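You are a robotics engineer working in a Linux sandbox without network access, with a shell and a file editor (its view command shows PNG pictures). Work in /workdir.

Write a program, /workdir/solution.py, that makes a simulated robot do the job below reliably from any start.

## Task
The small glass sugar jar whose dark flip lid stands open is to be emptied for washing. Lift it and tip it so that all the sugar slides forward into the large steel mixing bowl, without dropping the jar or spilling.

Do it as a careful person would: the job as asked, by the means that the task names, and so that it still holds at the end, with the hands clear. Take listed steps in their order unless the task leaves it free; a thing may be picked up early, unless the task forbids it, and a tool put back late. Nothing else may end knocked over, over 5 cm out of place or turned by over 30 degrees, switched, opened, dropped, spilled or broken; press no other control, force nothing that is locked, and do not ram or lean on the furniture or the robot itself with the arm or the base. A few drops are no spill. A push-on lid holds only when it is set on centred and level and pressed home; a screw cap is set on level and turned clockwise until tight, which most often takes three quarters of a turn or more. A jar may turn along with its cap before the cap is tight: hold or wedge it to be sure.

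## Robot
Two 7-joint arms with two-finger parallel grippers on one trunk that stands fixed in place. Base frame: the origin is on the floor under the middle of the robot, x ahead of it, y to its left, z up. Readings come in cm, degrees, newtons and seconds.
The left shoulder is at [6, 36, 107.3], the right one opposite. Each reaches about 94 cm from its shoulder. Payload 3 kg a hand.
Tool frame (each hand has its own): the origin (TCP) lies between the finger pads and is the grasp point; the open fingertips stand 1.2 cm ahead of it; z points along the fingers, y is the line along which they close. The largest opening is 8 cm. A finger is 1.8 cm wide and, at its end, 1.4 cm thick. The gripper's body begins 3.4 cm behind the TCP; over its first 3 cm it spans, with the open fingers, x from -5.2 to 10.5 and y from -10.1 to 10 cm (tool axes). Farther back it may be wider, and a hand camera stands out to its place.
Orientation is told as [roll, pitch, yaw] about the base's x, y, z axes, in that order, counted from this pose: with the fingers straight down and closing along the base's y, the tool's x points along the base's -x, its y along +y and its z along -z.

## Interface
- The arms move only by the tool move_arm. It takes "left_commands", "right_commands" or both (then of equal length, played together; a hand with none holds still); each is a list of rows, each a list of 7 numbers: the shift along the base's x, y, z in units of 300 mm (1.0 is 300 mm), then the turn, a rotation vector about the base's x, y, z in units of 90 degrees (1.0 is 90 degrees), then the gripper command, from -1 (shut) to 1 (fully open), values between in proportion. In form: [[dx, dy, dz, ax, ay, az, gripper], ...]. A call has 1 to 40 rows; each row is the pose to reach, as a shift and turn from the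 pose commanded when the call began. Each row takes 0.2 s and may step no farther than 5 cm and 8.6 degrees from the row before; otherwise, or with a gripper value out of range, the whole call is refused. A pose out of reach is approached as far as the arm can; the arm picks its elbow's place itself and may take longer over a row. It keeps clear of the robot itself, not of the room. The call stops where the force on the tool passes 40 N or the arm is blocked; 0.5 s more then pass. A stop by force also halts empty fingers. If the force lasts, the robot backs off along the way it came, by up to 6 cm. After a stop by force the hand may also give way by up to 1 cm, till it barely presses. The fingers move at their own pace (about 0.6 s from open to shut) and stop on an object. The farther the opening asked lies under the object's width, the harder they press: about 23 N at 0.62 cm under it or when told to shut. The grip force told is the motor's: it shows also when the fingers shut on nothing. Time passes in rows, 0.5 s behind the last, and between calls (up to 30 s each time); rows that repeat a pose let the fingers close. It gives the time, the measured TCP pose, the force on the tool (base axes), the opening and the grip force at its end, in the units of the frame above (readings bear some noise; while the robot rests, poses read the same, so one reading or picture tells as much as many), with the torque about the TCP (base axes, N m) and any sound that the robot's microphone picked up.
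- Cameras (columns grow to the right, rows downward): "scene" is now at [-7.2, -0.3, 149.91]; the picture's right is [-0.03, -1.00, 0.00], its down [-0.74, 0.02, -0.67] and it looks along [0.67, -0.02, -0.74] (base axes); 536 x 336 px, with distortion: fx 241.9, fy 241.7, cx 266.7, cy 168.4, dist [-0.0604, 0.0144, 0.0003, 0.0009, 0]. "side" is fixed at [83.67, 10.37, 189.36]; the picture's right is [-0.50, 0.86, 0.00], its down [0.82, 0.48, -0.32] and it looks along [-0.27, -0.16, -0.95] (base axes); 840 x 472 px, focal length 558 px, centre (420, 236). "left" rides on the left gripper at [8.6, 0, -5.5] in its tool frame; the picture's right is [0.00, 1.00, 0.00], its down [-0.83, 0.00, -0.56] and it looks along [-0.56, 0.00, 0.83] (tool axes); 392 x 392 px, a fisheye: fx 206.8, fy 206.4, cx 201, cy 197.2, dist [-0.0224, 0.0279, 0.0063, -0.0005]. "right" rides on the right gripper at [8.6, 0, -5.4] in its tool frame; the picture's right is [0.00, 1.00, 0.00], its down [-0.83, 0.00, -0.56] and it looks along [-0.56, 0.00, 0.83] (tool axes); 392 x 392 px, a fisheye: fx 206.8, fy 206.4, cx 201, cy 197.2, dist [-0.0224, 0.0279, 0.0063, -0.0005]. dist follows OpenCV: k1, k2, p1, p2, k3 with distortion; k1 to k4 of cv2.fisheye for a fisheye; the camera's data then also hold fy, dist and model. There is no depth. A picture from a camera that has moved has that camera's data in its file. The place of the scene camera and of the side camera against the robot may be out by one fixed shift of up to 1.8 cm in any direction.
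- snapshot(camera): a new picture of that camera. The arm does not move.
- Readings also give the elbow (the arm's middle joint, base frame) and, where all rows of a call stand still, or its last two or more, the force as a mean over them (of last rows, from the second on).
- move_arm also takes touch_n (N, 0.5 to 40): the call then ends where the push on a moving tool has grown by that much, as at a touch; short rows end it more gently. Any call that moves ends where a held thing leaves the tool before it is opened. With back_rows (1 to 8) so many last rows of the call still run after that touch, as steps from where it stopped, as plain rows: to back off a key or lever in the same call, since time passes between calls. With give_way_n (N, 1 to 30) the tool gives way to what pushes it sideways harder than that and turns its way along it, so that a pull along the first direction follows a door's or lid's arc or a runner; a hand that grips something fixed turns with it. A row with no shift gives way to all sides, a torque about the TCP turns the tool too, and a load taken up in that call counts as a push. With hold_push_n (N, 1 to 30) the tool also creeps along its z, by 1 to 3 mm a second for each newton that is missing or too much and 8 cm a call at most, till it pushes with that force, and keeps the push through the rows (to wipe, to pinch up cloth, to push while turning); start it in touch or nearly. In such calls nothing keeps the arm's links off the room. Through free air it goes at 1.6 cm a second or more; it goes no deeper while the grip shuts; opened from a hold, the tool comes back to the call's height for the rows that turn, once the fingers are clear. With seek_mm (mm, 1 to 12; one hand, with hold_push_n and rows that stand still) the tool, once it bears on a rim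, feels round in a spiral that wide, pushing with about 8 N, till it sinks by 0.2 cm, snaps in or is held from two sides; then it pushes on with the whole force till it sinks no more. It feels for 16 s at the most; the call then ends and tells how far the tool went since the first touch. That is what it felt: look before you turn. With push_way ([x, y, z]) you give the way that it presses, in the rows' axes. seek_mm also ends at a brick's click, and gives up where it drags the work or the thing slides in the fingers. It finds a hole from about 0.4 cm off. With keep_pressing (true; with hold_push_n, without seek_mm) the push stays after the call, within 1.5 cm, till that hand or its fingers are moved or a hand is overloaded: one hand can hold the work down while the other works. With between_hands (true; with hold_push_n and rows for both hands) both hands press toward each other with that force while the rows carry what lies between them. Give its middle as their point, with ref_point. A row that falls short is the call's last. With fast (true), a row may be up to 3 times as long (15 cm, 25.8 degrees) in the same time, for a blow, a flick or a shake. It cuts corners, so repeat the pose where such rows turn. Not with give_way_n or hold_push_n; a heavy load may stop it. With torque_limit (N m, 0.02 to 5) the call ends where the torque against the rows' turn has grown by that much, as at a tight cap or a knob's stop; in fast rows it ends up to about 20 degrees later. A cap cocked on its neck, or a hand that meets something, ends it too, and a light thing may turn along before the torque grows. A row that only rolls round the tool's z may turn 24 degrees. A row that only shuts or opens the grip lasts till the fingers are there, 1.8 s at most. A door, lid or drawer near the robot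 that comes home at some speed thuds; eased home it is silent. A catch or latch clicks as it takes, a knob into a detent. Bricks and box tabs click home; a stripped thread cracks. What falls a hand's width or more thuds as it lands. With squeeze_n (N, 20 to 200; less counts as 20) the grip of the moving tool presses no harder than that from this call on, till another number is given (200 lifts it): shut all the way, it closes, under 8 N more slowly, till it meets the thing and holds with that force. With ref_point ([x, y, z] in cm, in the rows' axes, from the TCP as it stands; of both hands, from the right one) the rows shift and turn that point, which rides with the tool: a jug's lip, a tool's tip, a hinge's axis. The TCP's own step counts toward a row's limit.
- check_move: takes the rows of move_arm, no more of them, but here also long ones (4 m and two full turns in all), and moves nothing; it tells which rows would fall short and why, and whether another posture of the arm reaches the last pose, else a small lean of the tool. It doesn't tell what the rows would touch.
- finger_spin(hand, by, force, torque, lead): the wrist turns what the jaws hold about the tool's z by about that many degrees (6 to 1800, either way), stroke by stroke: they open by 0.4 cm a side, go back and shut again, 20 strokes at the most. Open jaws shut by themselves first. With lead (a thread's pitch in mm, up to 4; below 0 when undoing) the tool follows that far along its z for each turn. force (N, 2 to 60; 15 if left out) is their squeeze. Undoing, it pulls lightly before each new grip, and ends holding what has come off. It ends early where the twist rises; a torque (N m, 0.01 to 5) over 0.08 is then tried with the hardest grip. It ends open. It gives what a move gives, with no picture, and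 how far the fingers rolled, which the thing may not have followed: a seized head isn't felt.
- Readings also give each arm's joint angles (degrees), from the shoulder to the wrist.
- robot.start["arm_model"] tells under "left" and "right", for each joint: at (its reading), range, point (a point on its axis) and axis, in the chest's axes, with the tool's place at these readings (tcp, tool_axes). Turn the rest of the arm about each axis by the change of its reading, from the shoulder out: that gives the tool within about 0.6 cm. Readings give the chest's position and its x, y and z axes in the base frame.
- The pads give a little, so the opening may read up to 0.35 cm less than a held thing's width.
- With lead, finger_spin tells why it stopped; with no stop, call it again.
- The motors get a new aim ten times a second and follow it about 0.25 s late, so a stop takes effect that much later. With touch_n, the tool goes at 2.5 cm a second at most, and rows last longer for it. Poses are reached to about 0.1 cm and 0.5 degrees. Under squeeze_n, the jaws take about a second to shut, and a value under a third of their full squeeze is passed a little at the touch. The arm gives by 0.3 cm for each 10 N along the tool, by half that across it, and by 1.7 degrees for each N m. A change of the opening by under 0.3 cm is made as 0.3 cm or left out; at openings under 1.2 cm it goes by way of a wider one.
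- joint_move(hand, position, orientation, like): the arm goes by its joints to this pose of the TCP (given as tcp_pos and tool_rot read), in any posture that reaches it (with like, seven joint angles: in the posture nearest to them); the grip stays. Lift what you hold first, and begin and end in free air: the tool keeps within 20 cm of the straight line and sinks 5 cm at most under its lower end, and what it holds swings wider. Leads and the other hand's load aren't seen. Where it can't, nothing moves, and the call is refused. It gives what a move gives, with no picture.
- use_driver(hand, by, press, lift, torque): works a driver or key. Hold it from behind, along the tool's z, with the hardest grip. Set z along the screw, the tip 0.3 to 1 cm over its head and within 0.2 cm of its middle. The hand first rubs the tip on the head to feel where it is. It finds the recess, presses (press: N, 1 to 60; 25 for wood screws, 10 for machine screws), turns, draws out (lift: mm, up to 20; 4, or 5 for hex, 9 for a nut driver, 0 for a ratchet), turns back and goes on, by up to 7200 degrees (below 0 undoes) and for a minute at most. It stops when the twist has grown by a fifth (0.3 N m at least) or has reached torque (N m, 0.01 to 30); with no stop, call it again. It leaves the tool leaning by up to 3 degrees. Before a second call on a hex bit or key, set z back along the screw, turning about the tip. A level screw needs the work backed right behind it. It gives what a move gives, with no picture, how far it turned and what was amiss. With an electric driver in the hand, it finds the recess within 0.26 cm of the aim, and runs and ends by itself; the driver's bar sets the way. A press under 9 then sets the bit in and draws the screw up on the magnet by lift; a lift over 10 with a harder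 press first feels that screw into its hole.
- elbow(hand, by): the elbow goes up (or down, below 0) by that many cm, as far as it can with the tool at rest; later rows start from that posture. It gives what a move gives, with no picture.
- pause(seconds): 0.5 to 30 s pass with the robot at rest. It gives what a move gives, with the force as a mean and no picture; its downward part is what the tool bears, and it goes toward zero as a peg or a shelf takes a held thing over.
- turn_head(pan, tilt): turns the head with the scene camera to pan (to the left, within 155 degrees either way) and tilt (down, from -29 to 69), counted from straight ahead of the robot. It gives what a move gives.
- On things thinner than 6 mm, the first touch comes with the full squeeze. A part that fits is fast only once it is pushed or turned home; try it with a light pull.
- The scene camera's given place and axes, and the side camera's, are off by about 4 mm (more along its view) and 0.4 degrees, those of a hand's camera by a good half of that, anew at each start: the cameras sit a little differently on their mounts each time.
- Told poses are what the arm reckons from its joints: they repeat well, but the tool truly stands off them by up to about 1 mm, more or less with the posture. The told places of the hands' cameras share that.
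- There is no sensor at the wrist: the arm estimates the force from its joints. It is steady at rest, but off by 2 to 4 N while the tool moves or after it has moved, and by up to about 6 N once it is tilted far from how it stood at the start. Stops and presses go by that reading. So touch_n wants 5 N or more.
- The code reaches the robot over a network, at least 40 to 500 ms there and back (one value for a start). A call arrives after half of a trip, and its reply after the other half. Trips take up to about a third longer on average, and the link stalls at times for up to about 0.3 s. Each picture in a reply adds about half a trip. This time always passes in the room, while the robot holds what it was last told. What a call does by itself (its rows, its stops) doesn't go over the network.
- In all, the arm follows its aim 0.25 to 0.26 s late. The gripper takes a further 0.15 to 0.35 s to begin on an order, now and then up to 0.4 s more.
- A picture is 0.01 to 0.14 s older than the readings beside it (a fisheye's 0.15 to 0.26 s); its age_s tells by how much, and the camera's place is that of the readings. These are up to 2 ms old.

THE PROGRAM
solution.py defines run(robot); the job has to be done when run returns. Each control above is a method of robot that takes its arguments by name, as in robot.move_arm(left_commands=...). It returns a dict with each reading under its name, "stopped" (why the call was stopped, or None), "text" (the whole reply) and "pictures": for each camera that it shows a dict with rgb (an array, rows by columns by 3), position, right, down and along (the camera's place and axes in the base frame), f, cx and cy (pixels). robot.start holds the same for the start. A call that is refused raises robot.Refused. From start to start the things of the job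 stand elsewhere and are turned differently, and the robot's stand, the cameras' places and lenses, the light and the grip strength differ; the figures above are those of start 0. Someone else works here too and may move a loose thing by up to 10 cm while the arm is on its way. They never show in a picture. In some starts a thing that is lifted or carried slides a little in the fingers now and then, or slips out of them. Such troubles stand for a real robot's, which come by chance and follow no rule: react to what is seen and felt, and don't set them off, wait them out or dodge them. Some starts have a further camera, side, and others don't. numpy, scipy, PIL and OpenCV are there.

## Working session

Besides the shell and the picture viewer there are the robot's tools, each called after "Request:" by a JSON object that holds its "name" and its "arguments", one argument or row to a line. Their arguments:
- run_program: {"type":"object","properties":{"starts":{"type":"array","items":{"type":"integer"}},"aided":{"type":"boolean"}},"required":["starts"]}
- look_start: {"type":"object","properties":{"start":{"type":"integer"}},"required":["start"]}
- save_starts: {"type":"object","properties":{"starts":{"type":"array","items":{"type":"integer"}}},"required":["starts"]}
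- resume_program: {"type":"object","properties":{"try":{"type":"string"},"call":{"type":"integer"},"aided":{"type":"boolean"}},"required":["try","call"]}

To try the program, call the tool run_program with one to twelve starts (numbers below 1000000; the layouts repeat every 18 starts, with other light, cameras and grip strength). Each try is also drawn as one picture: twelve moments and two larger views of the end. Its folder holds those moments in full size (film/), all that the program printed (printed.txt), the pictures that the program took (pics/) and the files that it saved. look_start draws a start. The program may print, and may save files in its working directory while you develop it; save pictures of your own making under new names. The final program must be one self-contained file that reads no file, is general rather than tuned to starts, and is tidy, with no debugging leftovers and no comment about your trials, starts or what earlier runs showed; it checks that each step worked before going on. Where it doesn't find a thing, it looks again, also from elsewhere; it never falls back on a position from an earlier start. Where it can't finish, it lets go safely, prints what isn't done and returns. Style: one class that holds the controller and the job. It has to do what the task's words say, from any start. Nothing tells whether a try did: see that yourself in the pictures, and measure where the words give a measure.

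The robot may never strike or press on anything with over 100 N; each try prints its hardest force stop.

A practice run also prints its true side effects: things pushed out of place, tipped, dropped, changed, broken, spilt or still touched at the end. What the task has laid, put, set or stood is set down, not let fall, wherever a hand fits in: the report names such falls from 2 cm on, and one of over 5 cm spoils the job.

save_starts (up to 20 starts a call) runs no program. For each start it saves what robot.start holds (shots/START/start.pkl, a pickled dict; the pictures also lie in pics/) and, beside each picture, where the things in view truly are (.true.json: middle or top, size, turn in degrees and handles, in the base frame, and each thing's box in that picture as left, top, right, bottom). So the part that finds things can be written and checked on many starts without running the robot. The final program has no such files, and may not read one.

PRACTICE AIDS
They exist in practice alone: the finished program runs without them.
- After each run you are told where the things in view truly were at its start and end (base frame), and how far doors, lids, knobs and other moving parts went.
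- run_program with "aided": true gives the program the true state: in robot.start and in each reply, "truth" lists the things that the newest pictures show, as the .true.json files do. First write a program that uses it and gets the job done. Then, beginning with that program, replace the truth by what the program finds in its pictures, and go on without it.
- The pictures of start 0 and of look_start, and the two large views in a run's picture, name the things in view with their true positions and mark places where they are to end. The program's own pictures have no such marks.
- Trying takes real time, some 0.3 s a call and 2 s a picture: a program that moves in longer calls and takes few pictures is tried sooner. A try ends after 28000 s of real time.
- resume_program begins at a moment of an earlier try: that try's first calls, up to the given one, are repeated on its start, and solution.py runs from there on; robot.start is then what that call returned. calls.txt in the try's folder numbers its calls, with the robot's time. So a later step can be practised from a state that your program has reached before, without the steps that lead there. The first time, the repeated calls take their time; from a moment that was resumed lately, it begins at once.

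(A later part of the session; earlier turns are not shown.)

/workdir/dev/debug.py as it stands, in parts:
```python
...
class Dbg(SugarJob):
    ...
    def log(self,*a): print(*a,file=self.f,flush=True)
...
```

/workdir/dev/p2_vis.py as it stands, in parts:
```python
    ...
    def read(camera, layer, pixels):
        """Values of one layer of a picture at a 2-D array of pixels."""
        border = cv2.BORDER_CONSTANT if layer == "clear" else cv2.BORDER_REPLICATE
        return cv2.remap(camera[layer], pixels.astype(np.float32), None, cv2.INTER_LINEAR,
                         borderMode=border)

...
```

Request:
{"name": "run_program", "arguments": {
  "starts": [1,2,3,5,6,8,9,10,11,13],
  "aided": true
}}

```text
start 1: the program ran to its end; ended at 101 s after 56 calls; force stops 0; side effects: none; picture: runs/010_start1/film.png
truly, at the start (base frame, cm): glass sugar jar middle [82.7, -21.6, 84.5], turned -133.0 degrees; steel mixing bowl middle [68.9, 12.0, 86.2], turned 87.0 degrees; sugar jar lid middle [80.2, -24.3, 92.9], turned to 85.0 degrees (shut 0.0, open 85.0)
truly, at the end (base frame, cm): glass sugar jar middle [82.7, -21.6, 84.5], turned -134.0 degrees; steel mixing bowl middle [68.9, 12.0, 86.2], turned 87.0 degrees; sugar jar lid middle [80.2, -24.1, 92.9], turned to 84.5 degrees (shut 0.0, open 85.0); induction plate heat dial middle [91.4, -36.0, 83.7], turned to 210.0 degrees (shut 210.0, open 0.0); garlic bulb middle [88.5, -8.5, 82.6], turned -70.0 degrees; tomato middle [90.2, -1.2, 82.6]; wok middle [111.7, -32.8, 93.1], turned -82.0 degrees; induction plate middle [109.0, -28.0, 83.2], turned -90.0 degrees; measuring jug middle [105.5, 0.5, 87.2], turned 110.0 degrees; tomato middle [90.6, 8.7, 82.6]; ginger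 root middle [88.5, -53.0, 81.1], turned -10.0 degrees
truly, parts that move: sugar jar lid turns from 0 (shut) to 85 (open) degrees: 85 at the start, 84.4 to 85 on the way, 84.5 at the end; induction plate heat dial turns from 210 (shut) to 0 (open) degrees: 210 at the start, 210 to 210 on the way, 210 at the end; dial turns from 0 (shut) to 355 (open) degrees: 0 at the start, 0 to 0 on the way, 0 at the end; pepper mill's head turns from 0 (shut) to 360 (open) degrees: 0 at the start, 0 to 0 on the way, 0 at the end; kitchen scale tare button slides from 0 (shut) to 2 (open) mm: -0 at the start, -0 to -0 on the way, -0 at the end; top drawer slides from 0 (shut) to 475 (open) mm: 0 at the start, 0 to 0 on the way, 0 at the end
Done: the sugar is in the bowl and the empty jar stands on the counter.

start 2: the program ran to its end; ended at 126 s after 77 calls; force stops 0; side effects: none; picture: runs/010_start2/film.png
truly, at the start (base frame, cm): glass sugar jar middle [72.4, -27.0, 84.5], turned -4.0 degrees; steel mixing bowl middle [77.0, 13.0, 86.2], turned -90.0 degrees; sugar jar lid middle [76.0, -27.3, 92.9], turned to 85.0 degrees (shut 0.0, open 85.0)
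truly, at the end (base frame, cm): glass sugar jar middle [71.3, -26.7, 84.5], turned -136.0 degrees; steel mixing bowl middle [77.0, 13.0, 86.2], turned -90.0 degrees; sugar jar lid middle [68.7, -29.2, 92.9], turned to 84.5 degrees (shut 0.0, open 85.0); induction plate heat dial middle [96.4, -36.0, 83.7], turned to 210.0 degrees (shut 210.0, open 0.0); garlic bulb middle [93.5, -8.5, 82.6], turned -70.0 degrees; tomato middle [95.6, 8.7, 82.6]
truly, parts that move: sugar jar lid turns from 0 (shut) to 85 (open) degrees: 85 at the start, 84.5 to 85 on the way, 84.5 at the end; induction plate heat dial turns from 210 (shut) to 0 (open) degrees: 210 at the start, 210 to 210 on the way, 210 at the end; dial turns from 0 (shut) to 355 (open) degrees: 0 at the start, 0 to 0 on the way, 0 at the end; left pan cupboard door turns from 0 (shut) to 108 (open) degrees: 0 at the start, 0 to 0 on the way, 0 at the end; top drawer slides from 0 (shut) to 475 (open) mm: 0 at the start, 0 to 0 on the way, 0 at the end; kitchen scale tare button slides from 0 (shut) to 2 (open) mm: -0 at the start, -0 to -0 on the way, -0 at the end
Done: the sugar is in the bowl and the empty jar stands on the counter.

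start 3: the program ran to its end; ended at 143 s after 77 calls; force stops 0; side effects: none; picture: runs/010_start3/film.png
truly, at the start (base frame, cm): glass sugar jar middle [73.0, -5.6, 84.5], turned -21.0 degrees; steel mixing bowl middle [72.0, 18.0, 86.2], turned -90.0 degrees; sugar jar lid middle [76.4, -6.9, 92.9], turned to 85.0 degrees (shut 0.0, open 85.0)
truly, at the end (base frame, cm): glass sugar jar middle [71.2, -13.6, 84.5], turned -103.0 degrees; steel mixing bowl middle [72.0, 18.0, 86.2], turned -90.0 degrees; sugar jar lid middle [70.4, -17.1, 92.9], turned to 84.5 degrees (shut 0.0, open 85.0); garlic bulb middle [88.5, -3.5, 82.6], turned -70.0 degrees; induction plate heat dial middle [91.4, -31.0, 83.7], turned to 210.0 degrees (shut 210.0, open 0.0); tomato middle [90.2, 3.8, 82.6]; tomato middle [90.6, 13.7, 82.6]
truly, parts that move: sugar jar lid turns from 0 (shut) to 85 (open) degrees: 85 at the start, 84.4 to 85 on the way, 84.5 at the end; induction plate heat dial turns from 210 (shut) to 0 (open) degrees: 210 at the start, 210 to 210 on the way, 210 at the end; top drawer slides from 0 (shut) to 475 (open) mm: 0 at the start, 0 to 0 on the way, 0 at the end; dial turns from 0 (shut) to 355 (open) degrees: 0 at the start, 0 to 0 on the way, 0 at the end; left pan cupboard door turns from 0 (shut) to 108 (open) degrees: 0 at the start, 0 to 0 on the way, 0 at the end; kitchen scale tare button slides from 0 (shut) to 2 (open) mm: -0 at the start, -0 to -0 on the way, -0 at the end
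Done: the sugar is in the bowl and the empty jar stands on the counter.

start 5: the program ran to its end; ended at 150 s after 78 calls; force stops 0; side effects: none; picture: runs/010_start5/film.png
truly, at the start (base frame, cm): glass sugar jar middle [83.3, -26.2, 84.5], turned -25.0 degrees; steel mixing bowl middle [77.0, 18.0, 86.2], turned -90.0 degrees; sugar jar lid middle [86.6, -27.7, 92.9], turned to 85.0 degrees (shut 0.0, open 85.0)
truly, at the end (base frame, cm): glass sugar jar middle [77.3, -25.0, 84.5], turned -113.0 degrees; steel mixing bowl middle [77.0, 18.0, 86.2], turned -90.0 degrees; sugar jar lid middle [75.9, -28.2, 92.9], turned to 84.6 degrees (shut 0.0, open 85.0); induction plate heat dial middle [96.4, -31.0, 83.7], turned to 210.0 degrees (shut 210.0, open 0.0); garlic bulb middle [93.5, -3.5, 82.6], turned -70.0 degrees; ginger root middle [93.5, -48.0, 81.1], turned -10.0 degrees; tomato middle [95.6, 13.7, 82.6]; tomato middle [95.2, 3.8, 82.6]; dial middle [95.0, -56.0, 84.8], turned to 0.0 degrees (shut 0.0, open 355.0)
truly, parts that move: sugar jar lid turns from 0 (shut) to 85 (open) degrees: 85 at the start, 84.5 to 85 on the way, 84.6 at the end; kitchen scale tare button slides from 0 (shut) to 2 (open) mm: -0 at the start, -0 to -0 on the way, -0 at the end; induction plate heat dial turns from 210 (shut) to 0 (open) degrees: 210 at the start, 210 to 210 on the way, 210 at the end; dial turns from 0 (shut) to 355 (open) degrees: 0 at the start, 0 to 0 on the way, 0 at the end; pepper mill's head turns from 0 (shut) to 360 (open) degrees: 0 at the start, 0 to 0 on the way, 0 at the end; left pan cupboard door turns from 0 (shut) to 108 (open) degrees: 0 at the start, 0 to 0 on the way, 0 at the end; top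 drawer slides from 0 (shut) to 475 (open) mm: 0 at the start, 0 to 0 on the way, 0 at the end
Done: the sugar is in the bowl and the empty jar stands on the counter.

start 6: the program ran to its end; ended at 102 s after 58 calls; force stops 0; side effects: none; picture: runs/010_start6/film.png
truly, at the start (base frame, cm): glass sugar jar middle [76.9, -20.4, 84.5], turned -117.0 degrees; steel mixing bowl middle [80.7, 18.7, 86.2], turned 90.0 degrees; sugar jar lid middle [75.2, -23.6, 92.9], turned to 85.0 degrees (shut 0.0, open 85.0)
truly, at the end (base frame, cm): glass sugar jar middle [77.0, -20.1, 84.5], turned -119.0 degrees; steel mixing bowl middle [80.7, 18.7, 86.2], turned 90.0 degrees; sugar jar lid middle [75.3, -23.2, 92.9], turned to 84.6 degrees (shut 0.0, open 85.0); garlic bulb middle [98.5, -8.5, 82.6], turned -70.0 degrees; induction plate heat dial middle [101.4, -36.0, 83.7], turned to 210.0 degrees (shut 210.0, open 0.0); tomato middle [100.2, -1.2, 82.6]
truly, parts that move: sugar jar lid turns from 0 (shut) to 85 (open) degrees: 85 at the start, 84.5 to 85 on the way, 84.6 at the end; induction plate heat dial turns from 210 (shut) to 0 (open) degrees: 210 at the start, 210 to 210 on the way, 210 at the end; dial turns from 0 (shut) to 355 (open) degrees: 0 at the start, 0 to 0 on the way, 0 at the end; left pan cupboard door turns from 0 (shut) to 108 (open) degrees: 0 at the start, 0 to 0 on the way, 0 at the end; kitchen scale tare button slides from 0 (shut) to 2 (open) mm: -0 at the start, -0 to -0 on the way, -0 at the end; top drawer slides from 0 (shut) to 475 (open) mm: 0 at the start, 0 to 0 on the way, 0 at the end
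Done: the sugar is in the bowl and the empty jar stands on the counter.

start 8: the program ran to its end; ended at 180 s after 92 calls; force stops 0; side effects: none; picture: runs/010_start8/film.png
truly, at the start (base frame, cm): glass sugar jar middle [69.7, -19.3, 84.5], turned -37.0 degrees; steel mixing bowl middle [72.0, 8.0, 86.2], turned -90.0 degrees; sugar jar lid middle [72.6, -21.5, 92.9], turned to 85.0 degrees (shut 0.0, open 85.0)
truly, at the end (base frame, cm): glass sugar jar middle [67.4, -20.4, 84.5], turned 140.0 degrees; steel mixing bowl middle [72.0, 8.0, 86.2], turned -90.0 degrees; sugar jar lid middle [64.7, -18.1, 92.9], turned to 84.7 degrees (shut 0.0, open 85.0); garlic bulb middle [88.5, -13.5, 82.6], turned -70.0 degrees; tomato middle [90.2, -6.2, 82.6]; induction plate heat dial middle [91.3, -41.0, 83.7], turned to 210.0 degrees (shut 210.0, open 0.0); tomato middle [90.6, 3.7, 82.6]; kitchen scale tare button middle [92.8, 11.4, 81.9], slid to -0.0 (shut 0.0, open 0.2)
truly, parts that move: sugar jar lid turns from 0 (shut) to 85 (open) degrees: 85 at the start, 84.4 to 85 on the way, 84.7 at the end; kitchen scale tare button slides from 0 (shut) to 2 (open) mm: -0 at the start, -0 to -0 on the way, -0 at the end; induction plate heat dial turns from 210 (shut) to 0 (open) degrees: 210 at the start, 210 to 210 on the way, 210 at the end; top drawer slides from 0 (shut) to 475 (open) mm: 0 at the start, 0 to 0 on the way, 0 at the end; left pan cupboard door turns from 0 (shut) to 108 (open) degrees: 0 at the start, 0 to 0 on the way, 0 at the end
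Done: the sugar is in the bowl and the empty jar stands on the counter.

start 9: the program ran to its end; ended at 103 s after 57 calls; force stops 0; side effects: none; picture: runs/010_start9/film.png
truly, at the start (base frame, cm): glass sugar jar middle [78.1, -22.5, 84.5], turned -113.0 degrees; steel mixing bowl middle [77.0, 13.0, 86.2], turned -90.0 degrees; sugar jar lid middle [76.6, -25.8, 92.9], turned to 85.0 degrees (shut 0.0, open 85.0)
truly, at the end (base frame, cm): glass sugar jar middle [78.0, -21.8, 84.5], turned -111.0 degrees; steel mixing bowl middle [77.0, 13.0, 86.2], turned -90.0 degrees; sugar jar lid middle [76.7, -25.1, 92.9], turned to 84.5 degrees (shut 0.0, open 85.0); garlic bulb middle [93.5, -8.5, 82.6], turned -70.0 degrees; induction plate heat dial middle [96.4, -36.0, 83.7], turned to 210.0 degrees (shut 210.0, open 0.0); tomato middle [95.2, -1.2, 82.6]; tomato middle [95.6, 8.7, 82.6]
truly, parts that move: sugar jar lid turns from 0 (shut) to 85 (open) degrees: 85 at the start, 84.4 to 85 on the way, 84.5 at the end; kitchen scale tare button slides from 0 (shut) to 2 (open) mm: -0 at the start, -0 to -0 on the way, -0 at the end; induction plate heat dial turns from 210 (shut) to 0 (open) degrees: 210 at the start, 210 to 210 on the way, 210 at the end; dial turns from 0 (shut) to 355 (open) degrees: 0 at the start, 0 to 0 on the way, 0 at the end; left pan cupboard door turns from 0 (shut) to 108 (open) degrees: 0 at the start, 0 to 0 on the way, 0 at the end; top drawer slides from 0 (shut) to 475 (open) mm: 0 at the start, 0 to 0 on the way, 0 at the end
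Done: the sugar is in the bowl and the empty jar stands on the counter.

start 10: the program ran to its end; ended at 96 s after 58 calls; force stops 0; side effects: none; picture: runs/010_start10/film.png
truly, at the start (base frame, cm): glass sugar jar middle [75.1, -27.5, 84.5], turned 119.0 degrees; steel mixing bowl middle [80.2, 19.4, 86.2], turned 5.0 degrees; sugar jar lid middle [73.4, -24.3, 92.9], turned to 85.0 degrees (shut 0.0, open 85.0)
truly, at the end (base frame, cm): glass sugar jar middle [75.5, -27.8, 84.5], turned 120.0 degrees; steel mixing bowl middle [80.2, 19.4, 86.2], turned 5.0 degrees; sugar jar lid middle [73.8, -24.7, 92.9], turned to 84.7 degrees (shut 0.0, open 85.0); induction plate heat dial middle [101.4, -36.0, 83.7], turned to 210.0 degrees (shut 210.0, open 0.0); garlic bulb middle [98.5, -8.5, 82.6], turned -70.0 degrees
truly, parts that move: sugar jar lid turns from 0 (shut) to 85 (open) degrees: 85 at the start, 84.6 to 85 on the way, 84.7 at the end; induction plate heat dial turns from 210 (shut) to 0 (open) degrees: 210 at the start, 210 to 210 on the way, 210 at the end; left pan cupboard door turns from 0 (shut) to 108 (open) degrees: 0 at the start, 0 to 0 on the way, 0 at the end; kitchen scale tare button slides from 0 (shut) to 2 (open) mm: -0 at the start, -0 to -0 on the way, -0 at the end; top drawer slides from 0 (shut) to 475 (open) mm: 0 at the start, 0 to 0 on the way, 0 at the end; dial turns from 0 (shut) to 355 (open) degrees: 0 at the start, 0 to 0 on the way, 0 at the end
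Done: the sugar is in the bowl and the empty jar stands on the counter.

start 11: the program ran to its end; ended at 97 s after 57 calls; force stops 0; side effects: none; picture: runs/010_start11/film.png
truly, at the start (base frame, cm): glass sugar jar middle [72.2, -8.5, 84.5], turned -116.0 degrees; steel mixing bowl middle [73.4, 14.4, 86.2], turned -5.0 degrees; sugar jar lid middle [70.6, -11.7, 92.9], turned to 85.0 degrees (shut 0.0, open 85.0)
truly, at the end (base frame, cm): glass sugar jar middle [72.5, -7.9, 84.5], turned -117.0 degrees; steel mixing bowl middle [73.4, 14.4, 86.2], turned -5.0 degrees; sugar jar lid middle [70.9, -11.1, 92.9], turned to 84.5 degrees (shut 0.0, open 85.0); garlic bulb middle [93.5, -3.5, 82.6], turned -70.0 degrees; tomato middle [95.2, 3.8, 82.6]; induction plate heat dial middle [96.4, -31.0, 83.7], turned to 210.0 degrees (shut 210.0, open 0.0); tomato middle [95.6, 13.7, 82.6]
truly, parts that move: sugar jar lid turns from 0 (shut) to 85 (open) degrees: 85 at the start, 84.5 to 85 on the way, 84.5 at the end; induction plate heat dial turns from 210 (shut) to 0 (open) degrees: 210 at the start, 210 to 210 on the way, 210 at the end; left pan cupboard door turns from 0 (shut) to 108 (open) degrees: 0 at the start, 0 to 0 on the way, 0 at the end; top drawer slides from 0 (shut) to 475 (open) mm: 0 at the start, 0 to 0 on the way, 0 at the end; kitchen scale tare button slides from 0 (shut) to 2 (open) mm: -0 at the start, -0 to -0 on the way, -0 at the end
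Done: the sugar is in the bowl and the empty jar stands on the counter.

start 13: the program ran to its end; ended at 107 s after 56 calls; force stops 0; side effects: none; picture: runs/010_start13/film.png
truly, at the start (base frame, cm): glass sugar jar middle [65.9, -22.5, 84.5], turned 146.0 degrees; steel mixing bowl middle [68.2, 16.0, 86.2], turned -3.0 degrees; sugar jar lid middle [63.0, -20.5, 92.9], turned to 85.0 degrees (shut 0.0, open 85.0)
truly, at the end (base frame, cm): glass sugar jar middle [66.2, -22.8, 84.5], turned 146.0 degrees; steel mixing bowl middle [68.2, 16.0, 86.2], turned -3.0 degrees; sugar jar lid middle [63.2, -20.8, 92.9], turned to 84.4 degrees (shut 0.0, open 85.0); induction plate heat dial middle [91.4, -31.0, 83.7], turned to 210.0 degrees (shut 210.0, open 0.0); garlic bulb middle [88.5, -3.5, 82.6], turned -70.0 degrees; ginger root middle [88.5, -48.0, 81.1], turned -10.0 degrees
truly, parts that move: sugar jar lid turns from 0 (shut) to 85 (open) degrees: 85 at the start, 84.3 to 85 on the way, 84.4 at the end; induction plate heat dial turns from 210 (shut) to 0 (open) degrees: 210 at the start, 210 to 210 on the way, 210 at the end; left pan cupboard door turns from 0 (shut) to 108 (open) degrees: 0 at the start, 0 to 0 on the way, 0 at the end; dial turns from 0 (shut) to 355 (open) degrees: 0 at the start, 0 to 0 on the way, 0 at the end; kitchen scale tare button slides from 0 (shut) to 2 (open) mm: -0 at the start, -0 to -0 on the way, -0 at the end; top drawer slides from 0 (shut) to 475 (open) mm: 0 at the start, 0 to 0 on the way, 0 at the end
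Done: the sugar is in the bowl and the empty jar stands on the counter.
```

```bash
cd /workdir/dev; cat > summ.py <<'E'
import sys,re,glob
for d in sys.argv[1:]:
    L=open(d+'/log.txt').read().split('\n')
    N=[float(m.group(1)) for l in L for m in [re.search(r' o [\d.]+ ([\d.]+) q',l)] if m]
    sl=[(float(m.group(1)),float(m.group(2)),float(m.group(3))) for l in L for m in [re.search(r'## slip \[ *(-?[\d.]+) +(-?[\d.]+).*?\] ([\d.]+)',l)] if m]
    pl=[re.sub(r'np.float64|[ ()]','',l.split('plan_pour')[1]) for l in L if 'plan_pour' in l]
    js=[float(re.search(r'\] (-?[\d.]+) err',l).group(1)) for l in L if re.search(r'fit_jar jar_stays\S* 1 ',l)]
    bs=[float(re.search(r'\] (-?[\d.]+) err',l).group(1)) for l in L if 'fit_bowl' in l]
    print(d.split('/')[-1],'N%.0f'%max(N),'nod',[round(s[0]) for s in sl],'slide %.1f..%.1f'%(min(s[1] for s in sl),max(s[1] for s in sl)) if sl else '','min lid %.2f'%min(s[2] for s in sl) if sl else '','jar %.2f'%min(js or [9]),'bowl %.2f'%min(bs),'pour',pl,'turns',sum('plan_turn' in l for l in L))
    for l in L:
        if 'REFUS' in l or 'Traceback' in l or 'NOTE' in l or ('STOP' in l and 'feel_down' not in l) or 'sound' in l or 'hear' in l or 'far as' in l: print('     ',re.sub(r' F \[.*?\]| q \[.*?\]','',l)[:230])
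E
python3 summ.py ../runs/010_*; grep -v fit_ ../runs/010_start8/log.txt | cut -c1-130 | sed -n 5,45p
```

```text
010_start1 N35 nod [-2, -2, -2, -1, 0, 0, -2, -1, -4] slide 0.9..1.1 min lid 0.84 jar 0.49 bowl 0.48 pour ['15.0,3'] turns 0
010_start10 N27 nod [-1, -1, -1, 0, 1, 0, 1, 1, 0] slide 0.3..0.5 min lid 0.82 jar 0.57 bowl 0.52 pour ['-35.0,3'] turns 0
010_start11 N26 nod [0, 0, 0, 0, 1, 1, 1, 1, 1] slide -0.2..-0.0 min lid 0.78 jar 0.50 bowl 0.48 pour ['25.0,3'] turns 0
010_start13 N22 nod [1, 7, 12, 14, 14, 15, 14, 14, 14] slide 0.2..0.5 min lid 0.84 jar 0.58 bowl 0.43 pour ['-15.0,3'] turns 0
010_start2 N30 nod [0, 0, 0, 1, 1, 1, 1, 1, 0] slide 0.0..0.1 min lid 0.75 jar 0.59 bowl 0.54 pour ['25.0,3'] turns 1
010_start3 N29 nod [-2, -2, -1, -1, 0, 1, 1, 0, 0] slide 0.3..0.6 min lid 0.85 jar 0.59 bowl 0.51 pour ['25.0,3'] turns 1
010_start5 N28 nod [0, 1, 1, 2, 2, 3, 2, 3, 2] slide -0.1..0.2 min lid 0.68 jar 0.61 bowl 0.45 pour ['35.0,3'] turns 1
010_start6 N22 nod [0, 1, 1, 2, 3, 3, 3, 3, 3] slide 0.4..0.7 min lid 0.75 jar 0.56 bowl 0.52 pour ['35.0,3'] turns 0
010_start8 N30 nod [-1, -1, -1, -1, 0, 2, -1, 0, 0] slide -0.6..0.0 min lid 0.69 jar 0.64 bowl 0.50 pour ['-15.0,3'] turns 1
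      39 75.2 move_ r take_handle [ 62.1 -16.4  83.8] o 4.5 0.0 STOP stopped in row 7 (right hand): the force on the tool changed by as much as was asked; the commanded pose now l
010_start9 N30 nod [2, 8, 8, 9, 10, 11, 11, 10, 10] slide 0.3..0.4 min lid 0.82 jar 0.56 bowl 0.53 pour ['25.0,3'] turns 0
7 14.1 joint r travel<view_from<inspect_jar [ 62.5 -20.2 112. ] F [-1.7, 1.1, 0.5] o 8.0 0.1 q [  9   2   7 110   0  63   0] 
8 15.4 move_ r travel<view_from<inspect_jar [ 64.1 -19.8 107.6] F [-0.9, -1.2, 0.2] o 8.0 0.1 q [  9   7   7 110  -1  58   0] 
   plan_turn (-1, array([ 68. , -21.4,  80. ]), np.float64(185.2612118346285), array([ 26.7,   6.5,  -6.2, 123.1, -31.8,  41. ,  8
11 19.2 move_ r travel<turn_jar [ 62.5 -20.3 112. ] F [-0.1, -0.6, 0.5] o 3.04 0.0 q [  9   2   7 110   0  63   0] 
12 22.0 joint r travel<turn_jar [ 59.  -19.8 112. ] F [-0.9, 0.6, 1.0] o 3.04 0.0 q [ 23  -7   0 124 -27  53  74] 
13 23.9 move_ r travel<turn_jar [ 62.9 -18.6 101.6] F [-0.8, -0.3, 0.6] o 3.04 0.0 q [ 22   7  -1 123 -33  42  81] 
15 26.4 move_ r turn_jar [ 65.1 -20.5  91.5] F [-1.4, 0.5, 2.7] o 3.04 0.1 q [ 24  19  -7 122 -38  29  85] 
17 28.3 move_ r turn_jar [ 65.1 -20.5  91.6] F [-1.3, 0.1, 1.2] o 3.04 0.1 q [ 24  19  -7 122 -38  30  85] 
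18 30.8 move_ r turn_jar [ 66.3 -21.5  87.9] F [-1.0, -0.1, 1.7] o 3.04 0.0 q [ 23  24  -9 120 -39  26  87] 
19 32.8 move_ r set_gap<turn_jar [ 66.4 -21.5  88. ] F [0.4, -0.1, 1.9] o 0.9 29.4 q [ 23  24  -9 120 -39  26  87] 
20 34.2 move_ r turn_jar [ 66.3 -21.5  88.7] F [-0.2, -0.6, -3.4] o 0.9 29.3 q [ 23  23  -9 120 -39  26  87] 
21 35.5 move_ r turn_jar [ 65.7 -24.4  88.7] F [0.1, -0.4, -3.6] o 0.9 28.6 q [ 22  22 -10 123 -40  24  85] 
22 43.9 move_ r turn_jar [ 70.  -18.1  88.8] F [-1.6, -1.4, -3.9] o 0.9 28.7 q [ -31   66   65   78  -36   82 -116] 
23 45.8 move_ r feel_down<turn_jar [ 70.  -18.1  88. ] F [-1.5, -1.4, -2.5] o 0.9 29.1 q [ -30   66   64   78  -37   82 -116] STOP
24 47.7 move_ r set_gap<let_go<turn_jar [ 70.  -18.1  88. ] F [-1.3, -0.9, 0.2] o 3.01 0.1 q [ -30   66   64   78  -37   82 -116] 
25 49.8 move_ r let_go<turn_jar [ 72.8 -19.9  95.3] F [-0.9, -0.4, -1.1] o 3.01 0.0 q [ -26   64   64   66  -34   92 -120] 
26 51.8 move_ r travel<view_from<inspect_jar [ 66.3 -21.6 112.4] F [-0.5, -0.6, -1.5] o 3.01 0.0 q [ -39   48   76   74  -24  102 
27 55.6 joint r travel<view_from<inspect_jar [ 61.5 -22.9 112.4] F [-1.3, -0.2, 0.0] o 3.01 0.0 q [  6  -1   7 113   0  63   0] 
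28 57.0 move_ r travel<view_from<inspect_jar [ 63.2 -22.5 108. ] F [-0.8, 0.3, 0.3] o 3.01 0.0 q [  6   4   7 114  -1  57   0] 
31 60.6 move_ r travel<take_handle [ 61.5 -23.  112.4] F [-0.5, -0.4, -0.5] o 4.5 0.0 q [  6  -1   7 113   0  63   0] 
32 63.6 joint r travel<take_handle [ 55.8 -12.1 113. ] F [1.5, -1.4, 4.6] o 4.5 0.1 q [ 20  -4  23 130 -83  71 -56] 
33 64.7 move_ r travel<take_handle [ 55.8 -12.1 112.9] F [1.4, -1.4, 4.7] o 4.5 0.0 q [ 20  -4  23 130 -83  71 -56] 
35 68.3 move_ r take_handle [ 57.2 -12.5  90.1] F [0.8, -1.3, 4.7] o 4.5 0.0 q [ 20  26  24 127 -98  80 -30] 
37 70.7 move_ r take_handle [ 60.5 -15.2  86.2] F [1.5, -0.8, 4.0] o 4.5 0.0 q [  18   32   20  124 -105   78  -27] 
38 73.0 move_ r take_handle [ 60.5 -15.2  83.8] F [1.9, -1.0, 4.5] o 4.5 0.1 q [  19   36   19  123 -106   79  -25] 
39 75.2 move_ r take_handle [ 62.1 -16.4  83.8] F [1.6, 0.1, 2.7] o 4.5 0.0 q [  18   36   18  122 -108   76  -26] STOP stopped in
40 76.9 move_ r set_gap<let_go<take_handle [ 62.2 -16.3  83.7] F [1.5, -0.7, 2.6] o 4.5 0.0 q [  18   36   18  122 -108   77  -26]
41 79.0 move_ r let_go<take_handle [ 55.9 -11.9  85.8] F [1.3, -0.8, 3.9] o 4.5 0.1 q [  22   32   22  127 -100   81  -26] 
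42 81.4 move_ r travel<view_from<inspect_jar [ 46.8 -16.2 111.2] F [1.6, -1.5, 3.1] o 4.5 0.1 q [ 22 -20  25 148 -77  69 -54] 
43 84.3 joint r travel<view_from<inspect_jar [ 62.  -22.6 111.1] F [-0.2, -0.2, 0.3] o 4.5 0.1 q [  8   1   5 113   0  61   0] 
44 85.5 move_ r travel<view_from<inspect_jar [ 63.8 -22.2 106.8] F [-1.2, -0.9, 1.2] o 4.5 0.0 q [  8   6   5 113   0  56   0] 
47 88.7 move_ r travel<take_handle [ 62.  -22.6 111.1] F [-0.2, -0.3, 0.1] o 4.5 0.1 q [  8   0   5 113   0  61   0] 
48 91.9 joint r travel<take_handle [ 55.6 -13.2 111.8] F [0.4, -2.0, 2.9] o 4.5 0.0 q [ 14  -9  24 137 -91  59 -54] 
49 92.9 move_ r travel<take_handle [ 55.6 -13.2 111.8] F [0.5, -2.1, 2.6] o 4.5 0.0 q [ 14  -9  24 137 -90  59 -53] 
51 96.3 move_ r take_handle [ 56.5 -13.7  90.1] F [1.3, -1.7, 3.4] o 4.5 0.1 q [  17   22   23  135 -108   74  -27] 
53 98.8 move_ r take_handle [ 59.9 -15.6  86.9] F [-0.3, -2.4, 4.0] o 4.5 0.1 q [  16   28   20  130 -114   73  -26] 
54 101.0 move_ r take_handle [ 59.9 -15.6  84.4] F [1.3, -1.6, 4.7] o 4.5 0.1 q [  16   32   19  129 -115   75  -24] 
55 103.3 move_ r take_handle [ 62.8 -17.1  84.4] F [0.2, -1.9, 3.1] o 4.5 0.1 q [  15   33   17  126 -118   72  -25] 
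56 105.4 move_ r set_gap<take_handle [ 62.8 -17.1  84.4] F [0.0, -2.1, 3.6] o 2.29 0.1 q [  15   33   17  126 -117   72  -25] 
57 107.2 move_ r take_handle [ 64.2 -17.9  84.5] F [-2.3, -0.9, 6.4] o 2.29 0.0 q [  14   34   16  124 -118   71  -26] 
58 109.3 move_ r set_gap<take_handle [ 64.3 -17.9  84.5] F [0.2, -1.6, 6.8] o 1.3 29.1 q [  14   34   16  124 -119   71  -26] 
```

```bash
cd /workdir; ls; ls dev runs; cat dev/build.sh; wc -l dev/p*.py dev/debug.py
```

```text
dev
pics
runs
shots
solution.py
start0
dev:
build.sh
clean.py
debug.py
e1.py
e2.py
e3.py
e4.py
jm.py
k1.py
k2.py
lib.py
map1.py
mont.py
ov.py
p0_head.py
p1_geo.py
p2_vis.py
p3_mot.py
p4_init.py
p5_find.py
p6_plan.py
p7_job.py
rect.py
shape.py
side.py
summ.py
t_far.py
t_held.py
t_held2.py
t_lid.py
t_tri.py
x_grip.py

runs:
002_start16
003_start1
004_start0
004_start3
005_start2
006_start0
006_start4
007_start1
008_start1
009_start0
009_start12
009_start4
009_start7
010_start1
010_start10
010_start11
010_start13
010_start2
010_start3
010_start5
010_start6
010_start8
010_start9
#!/bin/bash
cd /workdir/dev
cat p0_head.py p4_init.py p1_geo.py p2_vis.py p3_mot.py p5_find.py p6_plan.py p7_job.py > clean.py
if [ "$1" = clean ]; then cp clean.py ../solution.py; else cat clean.py debug.py > ../solution.py; fi
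python3 -m py_compile ../solution.py; rm -rf ../__pycache__
   48 dev/p0_head.py
   68 dev/p1_geo.py
  258 dev/p2_vis.py
  153 dev/p3_mot.py
   20 dev/p4_init.py
  126 dev/p5_find.py
   99 dev/p6_plan.py
  175 dev/p7_job.py
   55 dev/debug.py
 1002 total
```

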